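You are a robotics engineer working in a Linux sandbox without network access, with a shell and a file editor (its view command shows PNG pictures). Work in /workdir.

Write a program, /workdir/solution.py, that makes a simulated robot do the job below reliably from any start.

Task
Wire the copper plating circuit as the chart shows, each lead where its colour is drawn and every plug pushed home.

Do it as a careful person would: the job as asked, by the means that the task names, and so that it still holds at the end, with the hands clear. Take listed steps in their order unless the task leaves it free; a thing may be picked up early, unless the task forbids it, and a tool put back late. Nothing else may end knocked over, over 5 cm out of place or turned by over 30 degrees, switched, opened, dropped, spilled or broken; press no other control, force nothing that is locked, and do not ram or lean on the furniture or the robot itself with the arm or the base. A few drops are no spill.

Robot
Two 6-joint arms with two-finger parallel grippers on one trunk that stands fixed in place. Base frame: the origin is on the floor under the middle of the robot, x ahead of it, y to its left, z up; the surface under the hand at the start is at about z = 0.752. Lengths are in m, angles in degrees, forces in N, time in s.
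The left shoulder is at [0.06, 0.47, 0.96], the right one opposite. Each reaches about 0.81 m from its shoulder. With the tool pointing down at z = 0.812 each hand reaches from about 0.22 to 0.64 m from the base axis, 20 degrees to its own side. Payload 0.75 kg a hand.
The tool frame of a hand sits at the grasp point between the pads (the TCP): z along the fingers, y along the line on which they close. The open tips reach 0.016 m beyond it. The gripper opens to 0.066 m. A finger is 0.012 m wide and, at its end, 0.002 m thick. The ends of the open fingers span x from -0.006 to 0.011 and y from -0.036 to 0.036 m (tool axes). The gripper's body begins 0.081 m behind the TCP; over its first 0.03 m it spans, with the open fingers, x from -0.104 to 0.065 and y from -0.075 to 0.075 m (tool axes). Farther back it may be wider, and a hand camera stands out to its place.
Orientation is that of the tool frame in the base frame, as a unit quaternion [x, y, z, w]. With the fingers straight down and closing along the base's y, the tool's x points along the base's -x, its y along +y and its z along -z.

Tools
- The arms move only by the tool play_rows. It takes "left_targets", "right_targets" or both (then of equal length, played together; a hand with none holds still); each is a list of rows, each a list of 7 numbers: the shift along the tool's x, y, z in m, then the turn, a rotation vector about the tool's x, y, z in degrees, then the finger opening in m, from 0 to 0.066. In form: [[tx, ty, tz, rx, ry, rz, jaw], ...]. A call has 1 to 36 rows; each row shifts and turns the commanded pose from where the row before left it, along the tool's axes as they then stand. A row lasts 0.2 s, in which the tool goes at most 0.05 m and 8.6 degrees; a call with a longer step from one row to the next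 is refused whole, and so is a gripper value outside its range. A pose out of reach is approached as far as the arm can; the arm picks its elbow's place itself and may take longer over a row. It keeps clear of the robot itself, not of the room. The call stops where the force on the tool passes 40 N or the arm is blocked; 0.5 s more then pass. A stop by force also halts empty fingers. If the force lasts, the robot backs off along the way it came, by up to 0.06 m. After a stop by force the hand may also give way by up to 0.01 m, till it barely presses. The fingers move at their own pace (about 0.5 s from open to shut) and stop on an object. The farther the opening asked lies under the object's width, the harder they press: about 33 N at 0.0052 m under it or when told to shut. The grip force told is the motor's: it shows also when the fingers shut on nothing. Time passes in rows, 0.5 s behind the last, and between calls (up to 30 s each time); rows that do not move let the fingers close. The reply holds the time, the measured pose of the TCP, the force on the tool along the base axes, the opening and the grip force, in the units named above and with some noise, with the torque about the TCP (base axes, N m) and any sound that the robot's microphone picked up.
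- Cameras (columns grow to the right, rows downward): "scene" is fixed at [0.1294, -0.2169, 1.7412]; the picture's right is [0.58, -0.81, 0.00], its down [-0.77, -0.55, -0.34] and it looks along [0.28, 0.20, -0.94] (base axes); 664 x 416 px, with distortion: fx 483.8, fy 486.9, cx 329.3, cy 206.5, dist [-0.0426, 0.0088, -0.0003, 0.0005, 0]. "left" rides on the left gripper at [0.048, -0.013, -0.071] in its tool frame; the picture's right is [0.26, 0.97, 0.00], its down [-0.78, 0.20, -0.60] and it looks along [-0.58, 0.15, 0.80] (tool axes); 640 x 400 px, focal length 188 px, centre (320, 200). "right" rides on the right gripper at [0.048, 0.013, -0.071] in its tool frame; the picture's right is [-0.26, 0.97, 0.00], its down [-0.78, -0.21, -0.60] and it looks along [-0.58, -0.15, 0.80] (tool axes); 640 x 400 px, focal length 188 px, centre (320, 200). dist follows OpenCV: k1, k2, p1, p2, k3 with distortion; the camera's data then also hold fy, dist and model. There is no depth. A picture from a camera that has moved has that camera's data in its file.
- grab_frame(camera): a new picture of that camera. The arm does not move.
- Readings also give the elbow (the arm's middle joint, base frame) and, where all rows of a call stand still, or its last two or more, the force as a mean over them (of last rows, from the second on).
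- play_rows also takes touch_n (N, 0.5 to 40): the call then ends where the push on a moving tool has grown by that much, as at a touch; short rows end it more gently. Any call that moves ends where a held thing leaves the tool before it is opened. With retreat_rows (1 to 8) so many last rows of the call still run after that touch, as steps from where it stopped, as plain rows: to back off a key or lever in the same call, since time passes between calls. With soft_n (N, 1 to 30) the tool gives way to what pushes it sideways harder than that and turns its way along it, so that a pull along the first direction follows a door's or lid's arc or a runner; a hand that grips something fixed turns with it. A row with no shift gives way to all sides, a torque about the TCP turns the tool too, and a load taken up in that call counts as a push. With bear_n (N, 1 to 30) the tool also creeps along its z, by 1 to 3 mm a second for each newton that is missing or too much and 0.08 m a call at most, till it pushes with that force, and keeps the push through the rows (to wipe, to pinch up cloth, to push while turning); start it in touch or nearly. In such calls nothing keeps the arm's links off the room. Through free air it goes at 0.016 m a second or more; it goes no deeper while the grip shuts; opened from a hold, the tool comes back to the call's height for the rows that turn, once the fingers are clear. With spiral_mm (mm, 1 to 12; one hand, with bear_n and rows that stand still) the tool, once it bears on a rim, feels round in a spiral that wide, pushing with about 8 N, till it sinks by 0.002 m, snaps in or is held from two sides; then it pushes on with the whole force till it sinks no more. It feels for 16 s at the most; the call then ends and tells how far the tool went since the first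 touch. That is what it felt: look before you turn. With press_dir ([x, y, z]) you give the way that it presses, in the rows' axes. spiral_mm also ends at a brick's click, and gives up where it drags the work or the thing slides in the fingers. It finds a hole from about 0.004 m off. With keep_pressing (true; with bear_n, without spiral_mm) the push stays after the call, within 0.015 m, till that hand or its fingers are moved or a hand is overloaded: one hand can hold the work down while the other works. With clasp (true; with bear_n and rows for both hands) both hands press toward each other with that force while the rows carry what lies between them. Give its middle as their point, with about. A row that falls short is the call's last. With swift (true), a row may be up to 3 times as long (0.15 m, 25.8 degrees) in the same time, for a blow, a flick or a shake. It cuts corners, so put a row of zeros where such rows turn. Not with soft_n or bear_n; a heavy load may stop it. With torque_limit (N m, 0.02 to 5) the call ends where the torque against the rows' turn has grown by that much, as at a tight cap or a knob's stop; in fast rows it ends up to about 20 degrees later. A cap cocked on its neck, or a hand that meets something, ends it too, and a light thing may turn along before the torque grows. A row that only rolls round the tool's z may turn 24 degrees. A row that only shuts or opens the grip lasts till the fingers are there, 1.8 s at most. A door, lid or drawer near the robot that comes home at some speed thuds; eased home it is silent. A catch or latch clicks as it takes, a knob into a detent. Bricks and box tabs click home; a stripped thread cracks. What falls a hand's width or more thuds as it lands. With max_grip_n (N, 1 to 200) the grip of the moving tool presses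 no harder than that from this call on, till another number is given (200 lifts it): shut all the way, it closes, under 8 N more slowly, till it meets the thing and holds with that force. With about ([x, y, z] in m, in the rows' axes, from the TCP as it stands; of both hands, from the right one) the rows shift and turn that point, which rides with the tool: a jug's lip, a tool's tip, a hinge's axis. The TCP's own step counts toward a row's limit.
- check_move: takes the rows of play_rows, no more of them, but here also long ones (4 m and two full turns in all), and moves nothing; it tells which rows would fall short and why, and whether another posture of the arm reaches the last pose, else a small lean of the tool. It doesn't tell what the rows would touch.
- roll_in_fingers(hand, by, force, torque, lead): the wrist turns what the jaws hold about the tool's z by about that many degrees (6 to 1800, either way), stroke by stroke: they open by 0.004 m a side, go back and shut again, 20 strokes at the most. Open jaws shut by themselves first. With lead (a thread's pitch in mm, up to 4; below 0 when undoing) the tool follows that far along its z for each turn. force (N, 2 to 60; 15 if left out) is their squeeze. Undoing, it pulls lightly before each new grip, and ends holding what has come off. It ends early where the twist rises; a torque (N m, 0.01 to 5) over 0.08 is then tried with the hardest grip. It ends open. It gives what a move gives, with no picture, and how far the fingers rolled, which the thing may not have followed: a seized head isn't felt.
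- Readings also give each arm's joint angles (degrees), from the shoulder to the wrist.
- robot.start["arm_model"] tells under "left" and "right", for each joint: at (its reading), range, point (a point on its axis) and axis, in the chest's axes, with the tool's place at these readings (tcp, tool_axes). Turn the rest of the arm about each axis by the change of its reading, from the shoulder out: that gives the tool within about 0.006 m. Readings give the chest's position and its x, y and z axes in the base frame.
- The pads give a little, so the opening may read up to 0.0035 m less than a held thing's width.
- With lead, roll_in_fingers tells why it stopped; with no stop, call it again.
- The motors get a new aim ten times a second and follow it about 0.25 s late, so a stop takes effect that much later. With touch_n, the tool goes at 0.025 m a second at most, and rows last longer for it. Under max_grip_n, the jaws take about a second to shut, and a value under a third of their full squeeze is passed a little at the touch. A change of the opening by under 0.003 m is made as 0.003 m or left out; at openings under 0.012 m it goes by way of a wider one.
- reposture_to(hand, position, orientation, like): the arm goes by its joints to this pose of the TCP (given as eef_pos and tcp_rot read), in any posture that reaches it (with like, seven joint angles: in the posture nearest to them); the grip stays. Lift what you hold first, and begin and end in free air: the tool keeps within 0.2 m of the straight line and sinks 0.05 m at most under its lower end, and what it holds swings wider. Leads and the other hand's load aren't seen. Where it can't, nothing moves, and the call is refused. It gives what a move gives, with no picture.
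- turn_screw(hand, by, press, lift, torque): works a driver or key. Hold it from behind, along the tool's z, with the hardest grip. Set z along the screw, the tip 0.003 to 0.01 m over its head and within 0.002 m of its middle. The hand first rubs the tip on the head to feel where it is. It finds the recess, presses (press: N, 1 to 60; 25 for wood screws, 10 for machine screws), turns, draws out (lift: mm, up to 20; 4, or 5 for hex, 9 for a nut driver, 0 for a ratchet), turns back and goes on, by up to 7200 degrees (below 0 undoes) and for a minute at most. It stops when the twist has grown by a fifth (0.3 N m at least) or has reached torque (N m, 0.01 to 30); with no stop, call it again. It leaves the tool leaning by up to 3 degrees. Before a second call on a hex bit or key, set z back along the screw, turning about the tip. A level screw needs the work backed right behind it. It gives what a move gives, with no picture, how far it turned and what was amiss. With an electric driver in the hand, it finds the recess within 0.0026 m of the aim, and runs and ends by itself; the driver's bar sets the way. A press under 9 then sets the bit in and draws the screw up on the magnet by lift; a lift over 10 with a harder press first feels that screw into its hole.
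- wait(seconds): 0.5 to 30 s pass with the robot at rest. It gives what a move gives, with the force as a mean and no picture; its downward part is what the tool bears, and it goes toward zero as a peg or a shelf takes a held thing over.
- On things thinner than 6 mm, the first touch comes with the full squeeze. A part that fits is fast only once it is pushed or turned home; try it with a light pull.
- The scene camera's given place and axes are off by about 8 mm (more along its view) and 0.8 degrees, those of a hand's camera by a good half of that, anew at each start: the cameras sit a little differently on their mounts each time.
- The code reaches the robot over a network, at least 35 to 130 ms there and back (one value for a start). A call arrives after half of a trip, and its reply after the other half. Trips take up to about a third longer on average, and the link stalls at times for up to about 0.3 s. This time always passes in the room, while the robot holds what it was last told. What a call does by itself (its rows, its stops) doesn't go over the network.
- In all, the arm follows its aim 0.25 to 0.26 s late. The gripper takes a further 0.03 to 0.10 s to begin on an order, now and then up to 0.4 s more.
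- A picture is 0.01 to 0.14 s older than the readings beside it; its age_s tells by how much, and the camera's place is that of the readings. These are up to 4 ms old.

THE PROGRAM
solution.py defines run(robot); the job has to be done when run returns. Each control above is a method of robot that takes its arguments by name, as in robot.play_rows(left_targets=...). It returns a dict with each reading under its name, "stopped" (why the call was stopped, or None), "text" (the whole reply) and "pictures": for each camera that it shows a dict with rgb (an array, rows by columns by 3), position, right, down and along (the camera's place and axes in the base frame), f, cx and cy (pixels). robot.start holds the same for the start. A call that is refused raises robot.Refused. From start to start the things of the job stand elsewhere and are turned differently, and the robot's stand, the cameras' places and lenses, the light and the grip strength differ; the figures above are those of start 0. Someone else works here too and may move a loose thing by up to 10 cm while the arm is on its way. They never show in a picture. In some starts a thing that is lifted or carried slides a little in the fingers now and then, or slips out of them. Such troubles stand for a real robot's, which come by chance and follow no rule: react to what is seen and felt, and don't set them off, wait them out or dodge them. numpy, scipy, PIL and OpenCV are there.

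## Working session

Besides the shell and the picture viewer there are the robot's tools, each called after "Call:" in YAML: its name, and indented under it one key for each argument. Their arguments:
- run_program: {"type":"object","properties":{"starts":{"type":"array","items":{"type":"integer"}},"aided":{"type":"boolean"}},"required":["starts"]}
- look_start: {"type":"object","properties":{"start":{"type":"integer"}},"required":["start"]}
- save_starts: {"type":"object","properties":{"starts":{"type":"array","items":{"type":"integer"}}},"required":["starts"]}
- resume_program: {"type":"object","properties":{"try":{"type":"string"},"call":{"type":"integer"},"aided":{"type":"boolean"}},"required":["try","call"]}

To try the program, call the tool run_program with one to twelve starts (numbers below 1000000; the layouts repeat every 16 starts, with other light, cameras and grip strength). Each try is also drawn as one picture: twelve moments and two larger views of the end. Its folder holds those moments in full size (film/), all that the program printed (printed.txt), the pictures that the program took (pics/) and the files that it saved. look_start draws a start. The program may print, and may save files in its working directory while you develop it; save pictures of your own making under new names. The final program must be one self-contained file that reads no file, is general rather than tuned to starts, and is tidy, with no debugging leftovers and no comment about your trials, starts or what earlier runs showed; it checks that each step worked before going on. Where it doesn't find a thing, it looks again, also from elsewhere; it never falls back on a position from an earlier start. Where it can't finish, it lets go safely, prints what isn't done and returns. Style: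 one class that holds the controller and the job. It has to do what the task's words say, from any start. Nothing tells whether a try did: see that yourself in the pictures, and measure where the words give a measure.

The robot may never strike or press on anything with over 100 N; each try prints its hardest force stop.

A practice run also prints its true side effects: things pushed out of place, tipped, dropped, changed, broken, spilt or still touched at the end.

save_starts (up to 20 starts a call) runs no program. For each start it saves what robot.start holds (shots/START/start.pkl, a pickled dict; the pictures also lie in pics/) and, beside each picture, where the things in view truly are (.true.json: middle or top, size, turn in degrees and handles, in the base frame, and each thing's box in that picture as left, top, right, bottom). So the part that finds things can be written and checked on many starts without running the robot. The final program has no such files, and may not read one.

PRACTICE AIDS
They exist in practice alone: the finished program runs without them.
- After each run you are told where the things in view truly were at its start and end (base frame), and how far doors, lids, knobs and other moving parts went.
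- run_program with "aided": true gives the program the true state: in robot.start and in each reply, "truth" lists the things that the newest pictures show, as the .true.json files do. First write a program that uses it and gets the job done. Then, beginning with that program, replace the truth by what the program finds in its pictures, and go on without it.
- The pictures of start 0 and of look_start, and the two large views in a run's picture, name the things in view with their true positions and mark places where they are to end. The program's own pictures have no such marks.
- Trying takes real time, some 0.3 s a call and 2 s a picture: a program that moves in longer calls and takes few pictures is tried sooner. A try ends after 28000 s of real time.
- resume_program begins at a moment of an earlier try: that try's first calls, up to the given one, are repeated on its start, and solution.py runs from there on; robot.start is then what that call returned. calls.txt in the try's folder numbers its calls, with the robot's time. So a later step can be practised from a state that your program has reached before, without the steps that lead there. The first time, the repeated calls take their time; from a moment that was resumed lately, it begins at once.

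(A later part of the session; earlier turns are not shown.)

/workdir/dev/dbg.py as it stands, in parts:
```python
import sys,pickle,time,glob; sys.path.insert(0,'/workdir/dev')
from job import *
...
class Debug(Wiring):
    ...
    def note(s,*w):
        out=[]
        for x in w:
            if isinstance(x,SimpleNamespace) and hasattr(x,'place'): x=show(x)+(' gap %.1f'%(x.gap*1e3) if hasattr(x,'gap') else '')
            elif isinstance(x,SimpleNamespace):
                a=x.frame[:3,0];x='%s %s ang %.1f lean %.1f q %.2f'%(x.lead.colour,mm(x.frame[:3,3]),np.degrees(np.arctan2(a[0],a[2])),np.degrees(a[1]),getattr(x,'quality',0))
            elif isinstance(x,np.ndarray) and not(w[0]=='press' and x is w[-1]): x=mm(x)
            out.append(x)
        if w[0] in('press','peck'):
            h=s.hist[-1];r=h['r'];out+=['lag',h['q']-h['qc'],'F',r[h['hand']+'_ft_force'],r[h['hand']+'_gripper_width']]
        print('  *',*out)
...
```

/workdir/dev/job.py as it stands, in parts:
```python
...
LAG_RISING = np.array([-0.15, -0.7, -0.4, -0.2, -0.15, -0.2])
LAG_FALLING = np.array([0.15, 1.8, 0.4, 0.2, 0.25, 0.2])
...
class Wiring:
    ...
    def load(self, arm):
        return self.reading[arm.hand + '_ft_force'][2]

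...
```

```bash
cd /workdir; cat dev/src/b_vision.py
```

```text
# ---------------------------------------------------------------- pictures and edge fitting

# Brightness, red against green, yellow against blue.
OPPONENT = np.array([[0.35, 0.35, 0.35], [1.0, -1.0, 0.0], [0.5, 0.5, -1.0]], np.float32)


def blurred(image, sigma):
    return cv2.GaussianBlur(image, (0, 0), sigma).reshape(image.shape)


def make_view(picture):
    """A hand camera's picture, ready for fitting and darkened if it glares; `free` marks what shows the room."""
    rgb = picture['rgb'].astype(np.float32)
    glare = int((rgb.min(2) > 250).mean() > 0.25)
    rgb = 255 * (rgb / 255) ** (1 + 1.7 * glare)
    free = np.zeros(rgb.shape[:2], np.uint8)
    free[3:-3, 3:-3] = 1
    return SimpleNamespace(rgb=rgb, image=blurred(rgb @ OPPONENT.T, 0.6), free=free, glare=glare, f=picture['f'],
                           centre=np.array([picture['cx'], picture['cy']]) - 0.5, camera=np.eye(4))


def project(view, camera, points):
    local = (points - camera[:3, 3]) @ camera[:3, :3]
    return local[..., :2] / np.maximum(local[..., 2:], 2 * MM) * view.f + view.centre


def project_many(view, camera, twists, points):
    """The points as seen from the camera after each of the twists."""
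    local = (points - camera[:3, 3]) @ camera[:3, :3]
    local = (local[None] - twists[:, None, :3]) @ Rotation.from_rotvec(twists[:, 3:]).as_matrix()
    return project(view, np.eye(4), local)


def project_edges(view, camera, points, tangents):
    """Pixels and unit normals of edge points."""
    pixels = project(view, camera, points)
    return pixels, unit(project(view, camera, points + tangents * 1e-4) - pixels)[:, ::-1] * [1, -1]


def rays(view, camera, pixels):
    return np.concatenate([(pixels - view.centre) / view.f, np.ones(pixels.shape[:-1] + (1,))], -1) @ camera[:3, :3].T


def sample(image, pixels, mode=cv2.INTER_LINEAR):
    flat = np.clip(pixels, -50, 2000).astype(np.float32).reshape(-1, 2)
    grid = np.concatenate([flat, np.zeros((1024 - len(flat) % 1024, 2), np.float32)]).reshape(-1, 1024, 2)
    values = cv2.remap(image, grid, None, mode).reshape((-1,) + image.shape[2:])
    return values[:len(flat)].reshape(pixels.shape[:-1] + image.shape[2:])


def is_free(view, pixels):
    return sample(view.free, pixels, cv2.INTER_NEAREST) > 0


def mask_fingers(view, mount, width, margin=3):
    hidden = np.zeros_like(view.free)
    for side in (-1, 1):
        for part in ('ABCPHFM', 'FMNOQGHI', 'HIJKPR'):
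            corners = np.clip(project(view, mount, finger_points(part, width, side)), -3000, 3000)
            cv2.fillConvexPoly(hidden, cv2.convexHull(np.round(corners).astype(np.int32)), 1)
    hidden[-40:] = 1
    view.free[cv2.dilate(hidden, np.ones((2 * margin + 1,) * 2, np.uint8)) > 0] = 0


def edge_response(step, contrast):
    """How strongly a step in colour agrees with the expected one."""
    return np.maximum((step * unit(contrast)).sum(-1), 0) ** 3 / ((step * step).sum(-1) + 1e-6)


def find_edges(view, image, pixels, normals, contrast, reach):
    """Offset along each normal to the best nearby edge, and a weight that is zero where there is none."""
    offsets = np.arange(-reach - 1.5, reach + 1.51, 0.5)
    line = pixels[:, None] + normals[:, None] * offsets[:, None]
    beside = 0.7 * normals[:, None, ::-1] * [1, -1]
    profile = (sample(image, line + beside) + sample(image, line - beside)) / 2
    response = edge_response(profile[:, 4:] - profile[:, :-4], contrast[:, None]) * is_free(view, line[:, 2:-2])
    before, here, after, offsets = response[:, :-2], response[:, 1:-1], response[:, 2:], offsets[3:-3]
    strength = here / (here + 0.15 * norm(contrast, axis=1)[:, None] + 3)
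    strength *= (here >= before) & (here > after) & (before > 0) & (after > 0) & (strength > 0.3)
    best = np.arange(len(pixels)), (strength * np.exp(-0.5 * (offsets / reach) ** 2)).argmax(1)
    vertex = (after[best] - before[best]) / np.maximum(2 * here[best] - before[best] - after[best], 1e-6)
    return offsets[best[1]] + 0.25 * np.clip(vertex, -1, 1), strength[best]


def align(parts, v, reaches, noise):
    """Fits parameters v, which have a standard normal prior, so that outlines lie on edges.

    Each part is (view, image, outline, contrast), where outline(v) gives pixels and normals. Returns v, how well each
    point sits on an edge, and the covariance of v.
    """
    steps = np.eye(len(v)) * 1e-3
    for reach in reaches:
        found = []
        for view, image, outline, contrast in parts:
            pixels, normals = outline(v)
            slopes = np.stack([((outline(v + step)[0] - pixels) * normals).sum(1) * 1e3 for step in steps], 1)
            found.append((*find_edges(view, image, pixels, normals, contrast, reach), slopes))
        offsets, strength, slopes = map(np.concatenate, zip(*found))
        change, scale = np.zeros(len(v)), max(reach / 3, 0.5)
        for _ in range(4):
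            weights = strength / (1 + ((offsets - slopes @ change) / scale) ** 2) ** 2 / (2 * noise * scale) ** 2
            covariance = inv(slopes.T @ (slopes * weights[:, None]) + np.eye(len(v)))
            change = covariance @ (slopes.T @ (weights * offsets) - v)
        v = v + change
    return v, strength * np.exp(-0.5 * ((offsets - slopes @ change) / 0.7) ** 2), covariance


def search(view, image, pixels_of, normals, contrast, size):
    """A few distinct starting values for align, from a random search that narrows as the picture sharpens."""
    random = np.random.default_rng(0)
    trials = np.r_[np.zeros((1, size)), random.normal(size=(1500, size))]
    for blur, scatter in ((5, 0.35), (3.5, 0.2), (2, 0)):
        soft, pixels = blurred(image, 0.7 * blur), pixels_of(trials)
        response = edge_response(sample(soft, pixels + normals * blur) - sample(soft, pixels - normals * blur), contrast)
        score = np.where(is_free(view, pixels), response / (response + 0.3 * norm(contrast, axis=1) + 3), 0.2).mean(1)
        trials = trials[np.argsort(0.002 * (trials ** 2).sum(1) - score)]
        if scatter:
            trials = np.r_[trials[:25], np.repeat(trials[:25], 20, 0) + random.normal(size=(500, size)) * scatter]
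    starts = []
    for v in trials[:60]:
        if len(starts) < 4 and all(norm(v - other) > 0.7 for other in starts):
            starts.append(v)
    return starts


def fit_mount(view, hand, width):
    """The camera's true place on the hand, from the outline of the fingers: pose, its spread and the fit's quality."""
    points, tangents = [], []
    for side in (-1, 1):
        for edge, first, last, count in (('MA', 0.3, 0.93, 14), ('AB', 0.3, 0.7, 4), ('BC', 0.06, 0.93, 30)):
            a, b = finger_points(edge, width, side)
            points += [a + (b - a) * share for share in np.linspace(first, last, count)]
            tangents += [unit(a - b) * side] * count
    points, tangents, contrast = np.array(points), np.array(tangents), np.full((len(points), 1), 100.0)
    mount, spread, image = nominal_mount(hand), np.diag([0.005] * 3 + [0.006] * 3), view.image[..., :1].copy()
    part = (view, image, lambda v: project_edges(view, mount @ twist(spread @ v), points, tangents), contrast)
    starts = search(view, image, lambda trials: project_many(view, mount, trials @ spread.T, points),
                    part[2](np.zeros(6))[1], contrast, 6)
    v, fit, covariance = max((align([part], v, (6, 4, 3, 2, 2), 1.0) for v in starts), key=lambda f: f[1].sum())
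    return mount @ twist(spread @ v), spread @ np.linalg.cholesky(covariance), fit.mean()


# ---------------------------------------------------------------- the board in a picture

def cast(eye, directions):
    """Depth and colour of the bare board and table along rays."""
    directions = np.where(np.abs(directions) < 1e-9, 1e-9, directions)
    depth = np.where(directions[:, 2] < 0, -eye[2] / directions[:, 2], 9.0)
    colour = np.tile(np.array(PAINT['table'][0], float), (len(directions), 1))
    for name, block in BLOCKS.items():
        crossings = (block[:, None] - eye) / directions
        near = crossings.min(0)
        entry = near.max(1)
        hit = (entry < crossings.max(0).min(1)) & (entry > 0) & (entry < depth)
        depth[hit] = entry[hit]
        colour[hit] = np.where(near[hit].argmax(1)[:, None] == 2, *PAINT[name])
    points = eye + directions * depth[:, None]
    for name, place in SOCKETS.items():
        colour[norm(points - place, axis=1) < SOCKET_RADIUS] = COLOURS[SOCKET_COLOURS[name]]
    return depth, colour


def board_edges():
    """Points and tangents along the edges of the blocks and round the sockets."""
    points, tangents = [], []
    for name, (low, high) in BLOCKS.items():
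        corners = [(low[0], low[1]), (high[0], low[1]), (high[0], high[1]), (low[0], high[1])]
        for a, b in zip(corners, corners[1:] + corners[:1]) if name != 'tank' else ():
            lines = [((*a, high[2]), (*b, high[2]), 5 * MM)]
            if name != 'dial':
                lines += [((*a, low[2]), (*b, low[2]), 10 * MM), ((*a, low[2]), (*a, high[2]), 7 * MM)]
            for first, last, gap in lines:
                span = np.subtract(last, first)
                count = int(norm(span) / gap)
                points += [first + span * share for share in (np.arange(count) + 1) / (count + 1)]
                tangents += [unit(span)] * count
    for place in SOCKETS.values():
        for angle in np.arange(32) * np.pi / 16:
            points.append(place + SOCKET_RADIUS * np.array([np.cos(angle), np.sin(angle), 0]))
            tangents.append([-np.sin(angle), np.cos(angle), 0])
    return np.array(points), np.array(tangents)


EDGE_POINTS, EDGE_TANGENTS = board_edges()


def visible_edges(view, camera):
    """The board's edge points that this camera should see, with the step in colour across each."""
    pixels, normals = project_edges(view, camera, EDGE_POINTS, EDGE_TANGENTS)
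    eye = camera[:3, 3]
    depth = (EDGE_POINTS - eye) @ camera[:3, 2]
    seen = np.flatnonzero((depth > 0.02) & is_free(view, pixels))
    seen = seen[np.sort(np.unique(np.round(pixels[seen] / 2.5), axis=0, return_index=True)[1])]
    seen = seen[cast(eye, rays(view, camera, pixels[seen]))[0] > depth[seen] - 2 * MM]
    a, b, c, d = (cast(eye, rays(view, camera, pixels[seen] + normals[seen] * by))[1] for by in (-1.5, -0.3, 0.3, 1.5))
    contrast = (c - b) @ OPPONENT.T
    clear = (norm(contrast, axis=1) > 22) & (a == b).all(1) & (c == d).all(1)
    return EDGE_POINTS[seen[clear]], EDGE_TANGENTS[seen[clear]], contrast[clear]


def fit_board(view, camera, spread):
    """Corrects a camera pose, whose twist has the given spread, by the board's edges; None if too few are in view."""
    points, tangents, contrast = visible_edges(view, camera)
    if len(points) < 60:
        return None
    some = slice(None, None, len(points) // 220 + 1)
    starts = search(view, view.image, lambda trials: project_many(view, camera, 1.3 * trials @ spread.T, points[some]),
                    project_edges(view, camera, points[some], tangents[some])[1], contrast[some], 6)
    fits = []
    for v in [np.zeros(6)] + [1.3 * start for start in starts]:
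        for reaches in ((7, 5, 4), (3, 2, 2)):
            points, tangents, contrast = visible_edges(view, camera @ twist(spread @ v))
            if len(points) < 60:
                break
            part = (view, view.image,
                    lambda u: project_edges(view, camera @ twist(spread @ u), points, tangents), contrast)
            v, fit, covariance = align([part], v, reaches, 1.5)
        else:
            fits.append(SimpleNamespace(twist=spread @ v, covariance=spread @ covariance @ spread.T, quality=fit.mean(),
                                        count=len(fit), surprise=v @ v, score=fit.sum() - 0.2 * len(fit) - v @ v))
    return max(fits, key=lambda f: f.score, default=None)


def find_rings(view, socket):
    """The middle, in a socket's plane, of the rings that are seen round its hole; the socket's place if none are."""
    angles, radii = np.arange(32) * np.pi / 16, np.r_[1.2:4.3:0.4, 8.2:11.1:0.4] * MM
    rings, middle = radii[:, None, None] * np.c_[np.cos(angles), np.sin(angles), 0 * angles], socket
    for reach, step in ((7, 0.5), (0.6, 0.1)):
        middles = middle + np.mgrid[-reach:reach + 0.01:step, -reach:reach + 0.01:step, :1].reshape(3, -1).T * MM
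        profiles = sample(view.image, project(view, view.camera, middles[:, None, None] + rings))
        steps = np.delete(profiles[:, 2:] - profiles[:, :-2], [6, 7], 1)
        scores = ((steps / (norm(steps, axis=3, keepdims=True) + 15)).mean(2) ** 2).sum(2).mean(1)
        middle = middles[scores.argmax()]
    return middle if scores.max() > 0.05 else socket
```

```bash
cd /workdir; cat dev/src/c_plugs.py
```

```text
# ---------------------------------------------------------------- plugs in a picture

LYING_SPREAD = np.array([4 * MM, 3 * MM, 1.5 * MM, 0.2, 0.02, 0.15])
HELD_SPREAD = np.array([3 * MM, 1 * MM, 2.5 * MM, 0.15, 0.06, 0.03])
STANDING_SPREAD = np.array([2.5 * MM, 1 * MM, 1 * MM, 0.2, 0.03, 0.03])


def table_colour(view):
    pixels = np.mgrid[:400:5, :640:5][::-1].reshape(2, -1).T.astype(float)
    pixels = pixels[is_free(view, pixels)]
    eye, directions = view.camera[:3, 3], rays(view, view.camera, pixels)
    depth, colour = cast(eye, directions)
    x, y, _ = (eye + directions * depth[:, None]).T
    bare = (colour == PAINT['table'][0]).all(1) & (np.abs(x) < 0.22) & (np.abs(y) < 0.42)
    if bare.sum() < 150:
        return np.full(3, np.percentile(sample(view.rgb, pixels).mean(1), 75))
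    return np.percentile(sample(view.rgb, pixels[bare]), 60, axis=0)


def colour_maps(view, colour):
    """Where a lead's colour is, a map that steps by one or more at its rim, and an image in which it is bright."""
    r, g, b = np.moveaxis(blurred(view.rgb, 0.6) / np.float32(view.light), -1, 0)
    if colour == 'black':
        brightest, darkest = np.maximum(np.maximum(r, g), b), np.minimum(np.minimum(r, g), b)
        darkness = -np.log(brightest + 0.05)
        return (brightest < 0.64) & (brightest - darkest < 0.09), darkness / 0.35, 110 * darkness[..., None]
    share, image = {'red': ((r - np.maximum(g, b)) / (r + 0.1) - 0.4, r - 1.3 * g),
                    'yellow': ((np.minimum(r, g) - b - 0.8 * np.abs(r - g)) / (g + 0.1) - 0.2, (r + g) / 2 - 1.4 * b),
                    'blue': ((b - np.maximum(r, g)) / (b + 0.1) - 0.28, b - (r + g) / 2)}[colour]
    return share > 0, np.clip(0.5 + share / 0.2, 0, 1), 150 * image[..., None]


# Pairs of points, along and across a plug, that lie just inside and just outside of its flanks, shoulders and tail.
PLUG_STEPS = np.array([[(s, side * t), (beyond, side * u)] for side in (-1, 1) for s, t, beyond, u in (
    *((s, 4.8, s, 8.6) for s in (-3, -10, -17, -24)), (-2, 4.6, 2.5, 4.6), (-2, 3.5, 3, 3.5), (-26, 4.8, -33, 6),
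    (-35, 0, -35, 5.5), (-41, 0, -41, 5))]) * MM


def plug_pixels(view, places, axes, points):
    """Where points that are given along and across plugs appear, when the plugs are seen from the side."""
    sideways = unit(np.cross(axes, view.camera[:3, 3] - places))
    return project(view, view.camera, places[..., None, :] + points[:, :1] * axes[..., None, :]
                   + points[:, 1:] * sideways[..., None, :])


def plug_likeness(view, rim, places, axes):
    """How much of their outline plugs at these poses show: 1 at the most, and less for what is hidden."""
    inner, outer = (plug_pixels(view, places, axes, PLUG_STEPS[:, i]) for i in (0, 1))
    steps = np.clip(sample(rim, inner) - sample(rim, outer), -0.5, 1)
    return np.where(is_free(view, inner) & is_free(view, outer), steps, 0.3).mean(-1)


def pin_gleam(view, plug):
    """By how much the pin is brighter than what lies beside it."""
    points = np.mgrid[3:14.1:1, -4.2:4.3:0.7].reshape(2, -1).T * MM
    strip = np.log(sample(view.rgb, plug_pixels(view, plug.place, plug.axis, points)).mean(-1) + 8).reshape(12, 13).mean(0)
    return max(strip[i] - max(strip[:i].min(), strip[i + 1:].min()) for i in range(3, 10))


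def turned_part(sides, *rings):
    angles = np.arange(sides) * 2 * np.pi / sides
    return np.array([(along, radius * np.cos(a), radius * np.sin(a)) for along, radius in rings for a in angles]) * 1.015 * MM


# Corners of a plug's hexagonal body, of its strain relief and of its pin, in the plug's frame.
PLUG_PARTS = dict(body=turned_part(6, (0, 6.9), (-28, 6.9), (-30, 5.0)), tail=turned_part(16, (-29, 3.9), (-40, 2.3)),
                  pin=turned_part(16, (-1, 2.0), (14.5, 2.0), (17, 1.0)))


def plug_outline(view, frame, names):
    """Points and tangents, in the plug's frame, on the outline that the named parts of a plug have in a view."""
    camera = inv(frame) @ view.camera
    corners = {name: project(view, camera, part).astype(np.float32) for name, part in PLUG_PARTS.items()}
    hulls = {name: cv2.convexHull(corners[name], returnPoints=False)[:, 0] for name in corners}
    points, tangents = [], []
    for name in names:
        hull, part = hulls[name], PLUG_PARTS[name]
        for a, b in zip(hull, np.roll(hull, -1)):
            count = round(norm(corners[name][a] - corners[name][b]) / (2.5 if norm(part[a] - part[b]) > 7 * MM else 1.2))
            for share in (np.arange(count) + 0.5) / max(count, 1):
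                point = part[a] + (part[b] - part[a]) * share
                pixel = tuple(project(view, camera, point))
                if point[0] > -39.5 * MM and all(cv2.pointPolygonTest(corners[other][hulls[other]], pixel, True) < -0.7
                                                 for other in hulls if other != name):
                    points.append(point)
                    tangents.append(unit(part[a] - part[b]))
    return np.reshape(points, (-1, 3)), np.reshape(tangents, (-1, 3))


def pin_image(view):
    """An image in which narrow, upright things such as a held plug's pin are bright."""
    rgb = blurred(view.rgb[40:220, 240:400], 0.5)
    contrast = norm(rgb - median_filter(rgb, size=(1, 21, 1)), axis=2)
    image = np.zeros(view.free.shape + (1,), np.float32)
    image[40:220, 240:400, 0] = cv2.GaussianBlur(120 * contrast / (contrast + 25), (0, 0), 0.9, sigmaY=0.3)
    return image


def fit_plug(views, colour, frame, spread, pin=None):
    """Refines a plug's pose in one or more views; the spread is that of a twist about the middle of its body."""
    middle = pose(np.eye(3), [-BODY / 2, 0, 0])

    def placed(v):
        return frame @ middle @ twist(spread * v) @ inv(middle)

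    def part(view, image, names, v):
        points, tangents = plug_outline(view, placed(v), names)
        return (view, image, lambda u: project_edges(view, inv(placed(u)) @ view.camera, points, tangents),
                np.full((len(points), 1), 90.0))

    images, v = [colour_maps(view, colour)[2] for view in views], np.zeros(6)
    for reach in ((5, 3), (2, 2)):
        parts = [part(view, image, ('body', 'tail'), v) for view, image in zip(views, images)]
        parts += [part(views[0], pin, ('pin',), v)] * len(views) if pin is not None else []
        v, fit, _ = align(parts, v, reach, 0.6)
    shown = np.concatenate([is_free(view, outline(v)[0]) for view, _, outline, _ in parts])
    frame = placed(v)
    return SimpleNamespace(colour=colour, frame=frame, place=frame[:3, 3], axis=frame[:3, 0], shown=shown.mean(),
                           quality=fit.sum() / max(shown.sum(), 8))


def plug_frame(place, axis, side=None):
    """A plug's frame: x along the pin, y toward `side`, or level if that is left out."""
    side = np.cross(axis, UP) if side is None else side
    across = unit(side - axis * (axis @ side))
    return pose(np.array([axis, across, np.cross(axis, across)]).T, place)


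def fit_held(views, colour, frame):
    """A held plug's pose in the tool frame, from views whose camera poses are given in that frame."""
    pin = np.median([pin_image(view) for view in views], 0).astype(np.float32)
    return max((fit_plug(views, colour, frame @ pose(turn('x', roll), np.zeros(3)), HELD_SPREAD, pin=pin)
                for roll in (0, 15, 30, 45)), key=lambda plug: plug.quality)


def slid_frames(view, colour, frame):
    """The likeliest places for a plug that has slid or pivoted in the fingers."""
    grid = np.mgrid[-14:18.1:1, -6:6.1:2, -30:31:5, -1:1.1:1].reshape(4, -1).T
    axes = Rotation.from_rotvec(np.radians(grid[:, 2:3]) * SIDEWAYS).apply(frame[:3, 0])
    places = (frame[:3, 3] + (axes - frame[:3, 0]) * BODY / 2 + grid[:, :1] * MM * axes + grid[:, 1:2] * MM * frame[:3, 2]
              + grid[:, 3:] * MM * SIDEWAYS)
    score = plug_likeness(view, colour_maps(view, colour)[1], places, axes) - 0.002 * np.abs(grid @ np.diag([1, 2, 0.3, 2])).sum(1)
    chosen = []
    for i in np.argsort(-score)[:300]:
        if len(chosen) < 4 and all(norm((grid[i] - grid[j])[:3] / [3, 3, 8]) > 1 for j in chosen):
            chosen.append(i)
    return [plug_frame(places[i], axes[i], SIDEWAYS) for i in chosen]


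def fit_standing(view, colour, socket):
    """The plug that stands in a socket; its gap is how far its body is above the socket."""
    plug = max((fit_plug([view], colour, plug_frame(socket + gap * MM * UP, -UP, turn('z', roll)[1]), STANDING_SPREAD)
                for gap in (0, 4, 8, 12) for roll in (0, 30)), key=lambda plug: plug.quality)
    plug.gap, plug.sure = plug.place[2] - socket[2], plug.quality > 0.3
    return plug


def fit_lying(view, colour, place, axis):
    plug = fit_plug([view], colour, plug_frame(place, axis), LYING_SPREAD)
    plug.likeness, plug.pin = plug_likeness(view, colour_maps(view, colour)[1], plug.place, plug.axis), pin_gleam(view, plug)
    plug.sure = plug.likeness + plug.quality + 0.2 * (plug.pin > 0.1) > (1.5 if colour == 'black' else 1.3)
    return plug


def find_plugs(view, colour):
    """The plugs of one colour that lie in this view, on the table or on the board, the likeliest first."""
    member, rim, _ = colour_maps(view, colour)
    member = cv2.morphologyEx(np.uint8(member), cv2.MORPH_CLOSE, np.ones((1 + 6 * view.glare,) * 2))
    thickness = cv2.distanceTransform(member * view.free, cv2.DIST_L2, 3)
    rows, columns = np.nonzero((thickness >= 1.3) & (thickness < 25))
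    eye, directions = view.camera[:3, 3], rays(view, view.camera, np.c_[columns, rows].astype(float))
    floor = eye[2] + directions[:, 2] * cast(eye, directions)[0]
    depth = (floor + RADIUS - eye[2]) / np.minimum(directions[:, 2], -1e-3)
    middles, radius = eye + directions * depth[:, None], thickness[rows, columns] * depth / view.f
    level = np.abs(floor[:, None] - [0, *(block[1, 2] for block in BLOCKS.values())]).min(1) < 0.1 * MM
    middles = middles[level & (radius > 3 * MM) & (radius < 14 * MM) & (norm(middles - eye, axis=1) < 0.42)
                      & (np.abs(middles[:, :2] - [-0.04, 0]) < [0.22, 0.47]).all(1)]
    middles = middles[np.unique(np.round(middles / (1.5 * MM)), axis=0, return_index=True)[1]]
    angles = np.radians(np.arange(0, 360, 10))
    axes = np.c_[np.cos(angles), np.sin(angles), 0 * angles]
    likeness = np.array([plug_likeness(view, rim, middles + axis * BODY / 2, axis) for axis in axes]).T
    plugs = []
    while len(plugs) < 7 and likeness.size and likeness.max() > 0.45:
        i, j = np.unravel_index(likeness.argmax(), likeness.shape)
        plug = fit_lying(view, colour, middles[i] + axes[j] * BODY / 2, axes[j])
        plugs.append(plug)
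        gap = middles - middles[i]
        near = (np.abs(gap @ axes[j]) < BODY * 0.6) & (norm(np.cross(gap, axes[j]), axis=1) < 9 * MM)
        likeness[near[:, None] & (plug.sure | (axes @ axes[j] > 0))] = 0
    return [plug for plug in plugs if plug.sure]


def grown(mask, by):
    return cv2.dilate(mask.astype(np.uint8), cv2.getStructuringElement(cv2.MORPH_ELLIPSE, (2 * by + 1,) * 2)) > 0


def cord_mask(view, colour, width, brightness):
    """The pixels that may show a cord of this colour; a black one has less than that width and brightness."""
    if colour != 'black':
        return colour_maps(view, colour)[1] > 0.05
    rgb = blurred(view.rgb, 0.6) / np.float32(view.light)
    narrow = cv2.morphologyEx(rgb.max(2), cv2.MORPH_BLACKHAT, np.ones((width, width)))
    return (narrow > 0.2) & (np.ptp(rgb, axis=2) < 0.09) & (rgb.max(2) < brightness)


def cord_at_pin(view, frame, colours, standing):
    """Whether a cord of these colours crosses the pin of a plug at this frame, where the body could pinch it."""
    unknown = np.ones_like(view.free)
    for name, place in SOCKETS.items():
        corners = place + box_points((-10, -10, 0), (10, 10, 42 * (name in standing)))
        if apply(inv(view.camera), corners)[:, 2].min() > 0.02:
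            cv2.fillConvexPoly(unknown, cv2.convexHull(np.int32(project(view, view.camera, corners))), 0)
    lanes = [(along, side * across) for side in (-1, 1) for across in (3.5, 5, 6.5, 8) for along in np.arange(6, 36) / 2]
    pixels = plug_pixels(view, frame[:3, 3], frame[:3, 0], np.array(lanes) * MM).reshape(8, -1, 2)
    cords = [np.float32(cord_mask(view, colour, 11, 0.64) * unknown) for colour in colours]
    crossed = [sample(cv2.morphologyEx(cord, cv2.MORPH_OPEN, np.ones((3, 3))), pixels).sum(1) > 1 for cord in cords]
    return any(hits[0] and hits[4] and hits.sum() >= 5 for hits in crossed)


def lead_mask(view, colour):
    """The pixels in which a lead of this colour lies on the table."""
    member = cord_mask(view, colour, 7, 1) & (view.free > 0)
    rows, columns = np.nonzero(member)
    eye, directions = view.camera[:3, 3], rays(view, view.camera, np.c_[columns, rows].astype(float))
    x, y, z = (eye + directions * cast(eye, directions)[0][:, None]).T
    member[rows, columns] = (z < 0.1 * MM) & (np.abs(x - 0.04) < 0.24) & (np.abs(np.abs(y) - 0.275) < 0.1)
    return member


def touching(view, colour, others):
    """In how many pixels other leads lie against this one."""
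    return sum((grown(lead_mask(view, colour), 4) & lead_mask(view, other)).sum() for other in others)


def clutter(view, ignored, frames, along, across):
    """The share of the table round plugs at these frames that is hidden or covered, but for the ignored pixels."""
    light, *tint = view.light @ OPPONENT.T
    covered = (np.abs(view.image[..., 0] / light - 0.95) > 0.42) | (norm(view.image[..., 1:] - tint, axis=2) > 25)
    patch = np.mgrid[along[0]:along[1]:2, -across:across + 1:2, 0:1].reshape(3, -1).T * MM
    pixels = project(view, view.camera, np.array([apply(frame, patch) for frame in frames]) * [1, 1, 0] + 2 * MM * UP)
    return np.where(is_free(view, pixels), sample(np.float32(covered & ~grown(ignored, 2)), pixels), 0.1).mean(1)


def plug_mask(view, plug):
    """The pixels of a lying plug and the first bit of its cord."""
    corners = plug_pixels(view, plug.place, plug.axis, np.array([(18, -7), (18, 7), (-100, 10), (-100, -10)]) * MM)
    return cv2.fillConvexPoly(np.zeros_like(view.free), np.round(corners).astype(np.int32), 1) > 0
```

```bash
cd /workdir; cat dev/dbg.py; python3 - <<'E'
import sys; sys.path.insert(0,'/workdir/dev')
from dbg import *
np.set_printoptions(precision=2,suppress=True,linewidth=200)
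H=[h for h in pickle.load(open('runs/039_start191/hist.pkl','rb')) if 352<=h['n']<=364]
for h in H:
    print(h['n'],h['hand'],'lag',h['q']-h['qc'],'z %.1f'%(h['tool'][2,3]*1e3),h['r'][h['hand']+'_ft_force'],h['r']['stopped'],repr(h['r']['text'][:300]))
E
sed -n 350,366p runs/039_start191/calls.txt | cut -c1-250
```

```text
import sys,pickle,time,glob; sys.path.insert(0,'/workdir/dev')
from job import *
np.set_printoptions(precision=1,suppress=True,linewidth=200)
def mm(v): return np.round(np.asarray(v)*1000,1)
class Tap:
    def __init__(s,robot): s.r=robot;s.start=robot.start;s.Refused=robot.Refused;s.n=0;s.pic=None
    def __getattr__(s,name):
        def call(**kw):
            s.n+=1;o=getattr(s.r,name)(**kw)
            if name=='grab_frame': s.pic=o['pictures'][kw['camera']];s.truth=o.get('truth')
            return o
        return call
class Debug(Wiring):
    verbose=True;limit=900
    def __init__(s,robot):
        super().__init__(Tap(robot));s.views=[];s.hist=[]
    def note(s,*w):
        out=[]
        for x in w:
            if isinstance(x,SimpleNamespace) and hasattr(x,'place'): x=show(x)+(' gap %.1f'%(x.gap*1e3) if hasattr(x,'gap') else '')
            elif isinstance(x,SimpleNamespace):
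                a=x.frame[:3,0];x='%s %s ang %.1f lean %.1f q %.2f'%(x.lead.colour,mm(x.frame[:3,3]),np.degrees(np.arctan2(a[0],a[2])),np.degrees(a[1]),getattr(x,'quality',0))
            elif isinstance(x,np.ndarray) and not(w[0]=='press' and x is w[-1]): x=mm(x)
            out.append(x)
        if w[0] in('press','peck'):
            h=s.hist[-1];r=h['r'];out+=['lag',h['q']-h['qc'],'F',r[h['hand']+'_ft_force'],r[h['hand']+'_gripper_width']]
        print('  *',*out)
    def attempt(s,step,*a):
        def go(x):
            try: step(x)
            except (ValueError,IndexError): import traceback;print('Error',traceback.format_exc());raise
        return super().attempt(go,*a)
    def bear_down(s,*a,**k):
        v,s.verbose=s.verbose,False
        try: return super().bear_down(*a,**k)
        finally: s.verbose=v
    def next_step(s,colour):
        if s.robot.n>s.limit: raise KeyError('limit')
        s.checkpoint(colour.colour);return super().next_step(colour)
    def checkpoint(s,name):
        print('CHECKPOINT',name,s.robot.n)
        pickle.dump({k:v for k,v in vars(s).items() if k not in('robot','views','hist','reading','errors') and not callable(v)},open('state_%d.pkl'%s.robot.n,'wb'))
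    def play(s,arm,commands,**kw):
        err=None
        try: super().play(arm,commands,**kw)
        except RuntimeError as e: err=e
        ok=err is None;h=arm.hand;r=s.reading
        s.hist.append(dict(n=s.robot.n,hand=h,command=arm.command,q=s.joints(arm),qc=inverse(h,arm.command),tool=s.tool(arm),r={k:v for k,v in r.items() if k not in('pictures','truth')}))
        extra=[l for l in r['text'].split('\n') if not l.startswith(('left_','right_','chest','clock')) and 'joints allow' not in l]
        if s.verbose or extra or not ok: print('#%d'%s.robot.n,h,len(commands),'t',r['clock'],'at',mm(s.tool(arm)[:3,3]),'lag',np.round(s.joints(arm)-inverse(h,arm.command),1),'F',r[h+'_ft_force'],'w',r[h+'_gripper_width'],r[h+'_finger_force'],kw or '',r['stopped'] or '',extra or '')
        if err: raise err
    def move(s,arm,*tools,**kw):
        ok=super().move(arm,*tools,**kw)
        if s.verbose>1: print('     miss',mm(s.tool(arm)[:3,3]-tools[-1][:3,3]),np.degrees(untwist(s.tool(arm)@inv(tools[-1]))[3:]),'q',np.round(s.joints(arm)))
        return ok
    def look(s,arm,*a,**k):
        v=super().look(arm,*a,**k);f=v.fit
        print('#%d'%s.robot.n,'look',len(s.views),arm.hand,v.anchored,f and 'q %.2f n %d s %.1f %s %s'%(f.quality,f.count,f.surprise,mm(f.twist[:3]),np.degrees(f.twist[3:])))
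        v.index=len(s.views);v.tool=v.camera@inv(arm.mount)
        if s.robot.truth:
            B=s.calibration(arm,np.zeros(6),arm.errors)[0][:3,3];B=np.array([.4185 if B[0]<.443 else .4685,round(B[1]/.05)*.05,.74])
            near=[t for t in s.robot.truth if 'plug' in t['name'] and norm(np.array(t['centre'])-B-v.tool[:3,3])<.09]
            print('       truth',' | '.join('%s %s yaw %d tilt %d'%(t['name'][:3],mm(np.array(t['centre'])-B),t['yaw']+90,t['tilt']) for t in near),'; tool pitch %.1f'%np.degrees(np.arccos(-v.tool[2,2])),
               ('held centre %s'%mm(apply(v.tool@arm.held.frame,[-.0115,0,0])) if arm.held else ''))
        s.views.append(dict(pic=s.robot.pic,truth=s.robot.truth,hand=arm.hand,camera=v.camera,mount=arm.mount,width=s.width(arm),call=s.robot.n,anchored=v.anchored,held=arm.held and dict(colour=arm.held.lead.colour,frame=arm.held.frame),standing=set(s.standing),model=s.tool(arm)))
        return v
    def save(s): pickle.dump(s.views,open('views.pkl','wb'));pickle.dump(s.hist,open('hist.pkl','wb'))
def restore(d):
    v=make_view(d['pic']);v.camera=d['camera'];v.tool=d['camera']@inv(d['mount']);mask_fingers(v,d['mount'],d['width']);v.light=table_colour(v);return v
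def show(p):
    if not hasattr(p,'quality'): return str(p)
    return '%s %s yaw %.1f pitch %.1f q %.2f sh %.2f like %.2f'%(p.colour,mm(p.place),np.degrees(np.arctan2(-p.axis[1],-p.axis[0])),np.degrees(np.arcsin(p.axis[2])),p.quality,p.shown,getattr(p,'likeness',0))

def harness(robot,resume=None,go=None):
    import traceback,builtins
    out=sys.stdout;sys.stdout=open('log.txt','w');c=Debug(robot);t=time.time()
    try:
        if resume:
            vars(c).update(pickle.load(open(glob.glob('/workdir/runs/%s/state_%d.pkl'%resume)[0],'rb')));c.robot.n=resume[1];c.start=lambda:True
        (go or Debug.wire)(c)
    except Exception as e: print(traceback.format_exc());out.write('CRASH '+repr(e)[:150])
    finally:
        vars(c).pop('start',None);c.save();sys.stdout.close();sys.stdout=out
        L=open('log.txt').read().split('\n')
        print(' home %d, calls %d, clock %.0f, real %.0f'%(len(c.home),c.robot.n,c.reading['clock'],time.time()-t),[l[:70] for l in L if ' lead: ' in l or ' arm: ' in l][:5])
def midway(c,run,call):
    """puts the controller into the state of holding a plug at a look of an earlier try"""
    d=[d for d in pickle.load(open('/workdir/runs/%s/views.pkl'%run,'rb')) if d['call']==call][0]
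    H=[h for h in pickle.load(open('/workdir/runs/%s/hist.pkl'%run,'rb')) if h['n']<call]
    for a in c.arms: a.command=[h for h in H if h['hand']==a.hand][-1]['command']
    arm=[a for a in c.arms if a.hand==d['hand']][0];c.standing=set(d['standing']);c.home&=c.standing;c.robot.n=call;arm.jaw=0
    arm.held=SimpleNamespace(lead=[l for l in c.leads if l.colour==d['held']['colour']][0],frame=d['held']['frame'],views=[],socket=None)
    return arm
353 right lag [ 0.27 -0.51 -0.61  0.29  0.15 -0.31] z 39.1 [1.3, 0.2, 2.3] None 'clock: 479.6\nleft_eef_pos: [0.3176, 0.3121, 1.0273]\nleft_tcp_rot: [0.031, 0.999, 0.011, 0.032]\nleft_ft_force: [0.3, -0.2, -0.3]\nleft_wrist_torque: [-0.02, -0.01, 0.01]\nleft_gripper_width: 0.0283\nleft_finger_force: 0.0\nleft_joint angles: [33.5, -11.9, 0.0, 109.5, -3.0, 80.1, 30.3]\nleft_elbow: [0.0571'
355 right lag [ 0.14 -0.48 -0.65  0.62  0.16 -0.33] z 28.2 [1.0, 0.5, 0.8] None 'clock: 481.6\nleft_eef_pos: [0.3176, 0.3121, 1.0274]\nleft_tcp_rot: [0.031, 0.999, 0.011, 0.032]\nleft_ft_force: [0.5, 0.2, 0.2]\nleft_mean force: [0.52, -0.62, -0.21]\nleft_wrist_torque: [0.01, 0.0, 0.0]\nleft_gripper_width: 0.0283\nleft_finger_force: 0.1\nleft_joint angles: [33.5, -11.9, 0.0, 109.5, -3.0,'
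356 right lag [-0.15 -0.86 -0.3   0.67  0.51 -0.42] z 22.8 [-5.2, -4.8, 8.6] None 'clock: 482.7\nleft_eef_pos: [0.3176, 0.3121, 1.0274]\nleft_tcp_rot: [0.031, 0.999, 0.011, 0.032]\nleft_ft_force: [0.5, -0.3, 0.5]\nleft_wrist_torque: [0.03, 0.02, -0.01]\nleft_gripper_width: 0.0283\nleft_finger_force: 0.1\nleft_joint angles: [33.5, -12.0, 0.0, 109.5, -3.0, 80.1, 30.3]\nleft_elbow: [0.0571, '
357 right lag [-0.21 -1.82  0.32  0.24  1.34 -0.55] z 22.4 [-23.0, -20.1, 24.6] None 'clock: 483.7\nleft_eef_pos: [0.3176, 0.3121, 1.0274]\nleft_tcp_rot: [0.031, 0.999, 0.011, 0.033]\nleft_ft_force: [1.4, -1.0, -0.9]\nleft_wrist_torque: [0.01, 0.0, 0.01]\nleft_gripper_width: 0.0283\nleft_finger_force: 0.2\nleft_joint angles: [33.5, -12.0, 0.0, 109.5, -3.0, 80.1, 30.3]\nleft_elbow: [0.0571, 0'
359 right lag [-0.28 -1.87  0.28  0.34  1.62 -0.83] z 23.2 [-0.9, -2.2, 2.7] None 'clock: 486.4\nleft_eef_pos: [0.3178, 0.312, 1.0273]\nleft_tcp_rot: [0.031, 0.999, 0.01, 0.033]\nleft_ft_force: [1.2, -1.0, 0.1]\nleft_mean force: [0.73, -0.47, 0.57]\nleft_wrist_torque: [0.0, -0.05, 0.03]\nleft_gripper_width: 0.0283\nleft_finger_force: 0.2\nleft_joint angles: [33.5, -12.0, 0.0, 109.5, -3.0,'
360 right lag [-0.15 -0.34  0.36  0.22  1.62 -0.02] z 98.6 [-0.5, -0.5, -4.6] None 'clock: 487.8\nleft_eef_pos: [0.3177, 0.3121, 1.0272]\nleft_tcp_rot: [0.031, 0.999, 0.01, 0.033]\nleft_ft_force: [0.2, -0.5, 0.9]\nleft_wrist_torque: [0.04, -0.06, -0.02]\nleft_gripper_width: 0.0283\nleft_finger_force: 0.0\nleft_joint angles: [33.4, -12.0, 0.0, 109.5, -3.0, 79.9, 30.3]\nleft_elbow: [0.0571, '
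362 right lag [-0.02 -0.55 -0.7   0.17  2.31 -0.22] z 76.4 [4.2, 2.0, -3.3] None 'clock: 491.2\nleft_eef_pos: [0.3178, 0.312, 1.0275]\nleft_tcp_rot: [0.031, 0.999, 0.01, 0.033]\nleft_ft_force: [-1.5, 1.3, -1.2]\nleft_wrist_torque: [-0.04, -0.1, -0.02]\nleft_gripper_width: 0.0283\nleft_finger_force: 0.1\nleft_joint angles: [33.4, -12.0, 0.0, 109.5, -3.0, 80.0, 30.3]\nleft_elbow: [0.0571, '
363 right lag [-0.24 -2.33  0.21  0.22  1.93 -0.25] z 32.7 [-1.4, -0.6, 2.2] None 'clock: 493.0\nleft_eef_pos: [0.3179, 0.3119, 1.0276]\nleft_tcp_rot: [0.031, 0.999, 0.01, 0.033]\nleft_ft_force: [-1.6, 1.4, -1.8]\nleft_wrist_torque: [-0.04, -0.11, -0.03]\nleft_gripper_width: 0.0283\nleft_finger_force: 0.1\nleft_joint angles: [33.4, -12.0, 0.0, 109.4, -3.0, 80.0, 30.3]\nleft_elbow: [0.0571'
364 right lag [-0.15 -2.38  0.29  0.23  1.74 -0.21] z 32.5 [-1.0, -0.9, 0.3] None 'clock: 494.6\nleft_eef_pos: [0.3179, 0.3119, 1.0277]\nleft_tcp_rot: [0.031, 0.999, 0.01, 0.033]\nleft_ft_force: [-0.4, -0.2, -1.0]\nleft_mean force: [-0.9, 0.56, -1.18]\nleft_wrist_torque: [-0.06, -0.08, -0.05]\nleft_gripper_width: 0.0283\nleft_finger_force: 0.1\nleft_joint angles: [33.4, -11.9, 0.0, 109.4,'
350 474.8 s grab_frame
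351 477.5 s play_rows
352 477.6 s grab_frame
353 479.6 s play_rows
354 479.7 s grab_frame
355 481.6 s play_rows
356 482.7 s play_rows
357 483.7 s play_rows
358 483.8 s grab_frame
359 486.4 s play_rows
360 487.8 s play_rows
361 487.9 s grab_frame
362 491.2 s play_rows
363 493.0 s play_rows
364 494.6 s play_rows
365 495.7 s play_rows
366 495.8 s grab_frame
```

```bash
cd /workdir; grep -n "^#35[0-9]\|^#36[0-9]" runs/039_start191/log.txt | cut -c1-260; python3 - <<'E'
import sys; sys.path.insert(0,'/workdir/dev')
from dbg import *
np.set_printoptions(precision=2,suppress=True,linewidth=200)
H=[h for h in pickle.load(open('runs/039_start191/hist.pkl','rb')) if 357<=h['n']<=360]
for h in H:
    print(h['n'],[l for l in h['r']['text'].split('\n') if not l.startswith(('left_','chest'))])
E
python3 - <<'E'
import sys; sys.path.insert(0,'/workdir/dev')
from dbg import *
import glob
np.set_printoptions(precision=2,suppress=True,linewidth=200)
# look for lag offsets in free air in all recent runs
for r in sorted(glob.glob('/workdir/runs/03[349]*')):
    try:H=pickle.load(open(r+'/hist.pkl','rb'))
    except: continue
    out=[]
    for h in H:
        lag=h['q']-h['qc'];F=np.array(h['r'][h['hand']+'_ft_force'])
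        ex=np.maximum(LAG_RISING-lag,lag-LAG_FALLING)
        if h['tool'][2,3]>0.19: out.append(np.r_[h['n'],ex])
    out=np.array(out)
    print(r[-12:],len(out),out[:,1:].max(0),out[out[:,1:].max(1)>0.9,0][:8])
E
```

```text
605:#350 look 81 right True q 0.49 n 218 s 0.1 [-0.2 -0.3  0.3] [-0.  0. -0.]
609:#351 right 8 t 477.5 at [ -90.9 -240.8   85.3] lag [ 0.  -0.7 -0.5  0.5  0.2  0.1] F [1.5, 0.7, 2.8] w 0.034 0.0   
610:#352 look 82 right False None
614:#353 right 4 t 479.6 at [ -91.  -240.8   39.1] lag [ 0.3 -0.5 -0.6  0.3  0.2 -0.3] F [1.3, 0.2, 2.3] w 0.034 0.2   
615:#354 look 83 right False None
618:#355 right 3 t 481.6 at [ -90.3 -242.2   28.2] lag [ 0.1 -0.5 -0.6  0.6  0.2 -0.3] F [1.0, 0.5, 0.8] w 0.023 0.0   
619:#356 right 2 t 482.7 at [ -90.  -243.3   22.8] lag [-0.1 -0.9 -0.3  0.7  0.5 -0.4] F [-5.2, -4.8, 8.6] w 0.023 0.0   
620:#357 right 2 t 483.7 at [ -89.  -243.9   22.4] lag [-0.2 -1.8  0.3  0.2  1.3 -0.5] F [-23.0, -20.1, 24.6] w 0.023 0.0   
621:#358 look 84 right False None
625:#359 right 4 t 486.4 at [ -89.3 -244.2   23.2] lag [-0.3 -1.9  0.3  0.3  1.6 -0.8] F [-0.9, -2.2, 2.7] w 0.0119 26.0 {'max_grip_n': 200}  
627:#360 right 4 t 487.8 at [ -90.2 -243.4   98.6] lag [-0.2 -0.3  0.4  0.2  1.6 -0. ] F [-0.5, -0.5, -4.6] w 0.0119 26.0   
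628:#361 look 85 right True q 0.34 n 85 s 0.5 [ 0.1 -0.7 -0.2] [ 0.1  0.1 -0.1]
631:#362 right 9 t 491.2 at [ -96.4 -255.    76.4] lag [-0.  -0.5 -0.7  0.2  2.3 -0.2] F [4.2, 2.0, -3.3] w 0.0119 26.5   
632:#363 right 6 t 493.0 at [ -94.3 -254.5   32.7] lag [-0.2 -2.3  0.2  0.2  1.9 -0.2] F [-1.4, -0.6, 2.2] w 0.0119 25.6   
633:#364 right 4 t 494.6 at [ -94.4 -254.    32.5] lag [-0.1 -2.4  0.3  0.2  1.7 -0.2] F [-1.0, -0.9, 0.3] w 0.0209 0.0 {'max_grip_n': 200}  
634:#365 right 2 t 495.7 at [ -96.1 -254.6   25.8] lag [-0.4 -2.7  0.9  0.6  1.2 -0. ] F [-4.5, -2.0, 2.5] w 0.0209 0.0   
635:#366 look 86 right False None
639:#367 right 4 t 497.7 at [ -95.6 -253.5   26.1] lag [-0.2 -2.6  0.6  0.5  1.4 -0.1] F [-2.8, -1.2, 2.8] w 0.0 20.9 {'max_grip_n': 200}  
641:#368 right 2 t 498.7 at [ -97.2 -254.6   33.7] lag [-0.2 -0.2 -0.1 -0.   1.8 -0. ] F [2.4, 1.9, -2.8] w 0.0 20.4   
642:#369 right 4 t 500.3 at [ -96.6 -254.3   34.4] lag [-0.3 -0.3 -0.1  0.2  1.7 -0.3] F [0.8, 1.4, -2.5] w 0.0281 0.1 {'max_grip_n': 200}  
357 ['clock: 483.7', 'right_eef_pos: [0.3269, -0.2921, 0.7631]', 'right_tcp_rot: [-0.295, 0.916, -0.087, -0.259]', 'right_ft_force: [-23.0, -20.1, 24.6]', 'right_wrist_torque: [2.95, -3.19, 0.0]', 'right_gripper_width: 0.023', 'right_finger_force: 0.0', 'right_joint angles: [34.3, 37.7, 0.0, 101.7, -1.1, 72.4, -0.8]', 'right_elbow: [0.2508, -0.3399, 1.1611]', "right joints allow a turn about the tool's z of: [170.0, -170.0]"]
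359 ['clock: 486.4', 'right_eef_pos: [0.3266, -0.2924, 0.7639]', 'right_tcp_rot: [-0.296, 0.915, -0.086, -0.261]', 'right_ft_force: [-0.9, -2.2, 2.7]', 'right_mean force: [-2.43, -1.93, 4.41]', 'right_wrist_torque: [0.45, -0.47, 0.02]', 'right_gripper_width: 0.0119', 'right_finger_force: 26.0', 'right_joint angles: [34.3, 37.7, 0.0, 101.7, -1.1, 72.6, -1.0]', 'right_elbow: [0.25, -0.3401, 1.1611]', "right joints allow a turn about the tool's z of: [170.0, -170.0]"]
360 ['clock: 487.8', 'right_eef_pos: [0.3255, -0.2903, 0.8385]', 'right_tcp_rot: [-0.301, 0.915, -0.082, -0.258]', 'right_ft_force: [-0.5, -0.5, -4.6]', 'right_wrist_torque: [0.09, -0.12, 0.04]', 'right_gripper_width: 0.0119', 'right_finger_force: 26.0', 'right_joint angles: [34.5, 27.7, 0.0, 101.4, -0.6, 82.4, -1.7]', 'right_elbow: [0.218, -0.3609, 1.198]', "right joints allow a turn about the tool's z of: [170.0, -170.0]"]
033_start168 23 [0.65 0.34 0.75 0.81 0.59 0.71] []
033_start169 13 [0.34 0.31 0.33 0.52 0.59 0.22] []
033_start170 18 [0.47 0.22 2.17 0.41 1.45 0.55] [229.]
033_start171 15 [0.93 0.34 0.87 1.09 0.54 0.71] [121. 122. 123.]
034_start179 15 [0.37 0.23 0.77 0.43 0.99 0.29] [414.]
034_start180 16 [0.84 0.51 1.14 0.84 1.02 0.36] [115. 369. 457.]
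034_start182 15 [0.92 0.3  0.73 0.89 0.64 0.65] [136.]
034_start183 26 [0.69 1.54 2.45 0.49 1.26 0.63] [258.]
039_start188 14 [0.47 0.4  1.64 0.75 0.66 0.36] [20.]
039_start189 17 [1.   0.25 0.68 0.7  0.52 0.38] [138.]
039_start190 21 [0.48 0.3  0.96 0.46 0.64 0.49] [227.]
039_start191 44 [1.09 1.86 2.34 0.93 2.62 1.41] [ 29. 402. 426. 458. 462. 464. 474. 484.]
039_start192 12 [0.47 0.77 1.49 0.49 0.79 0.24] [261.]
039_start193 21 [0.66 0.3  0.92 0.64 0.55 0.41] [444.]
039_start194 26 [0.93 0.67 1.44 0.93 0.64 0.67] [127. 275.]
039_start197 9 [ 0.31 -0.95  0.15  0.67  0.55  0.22] []
```

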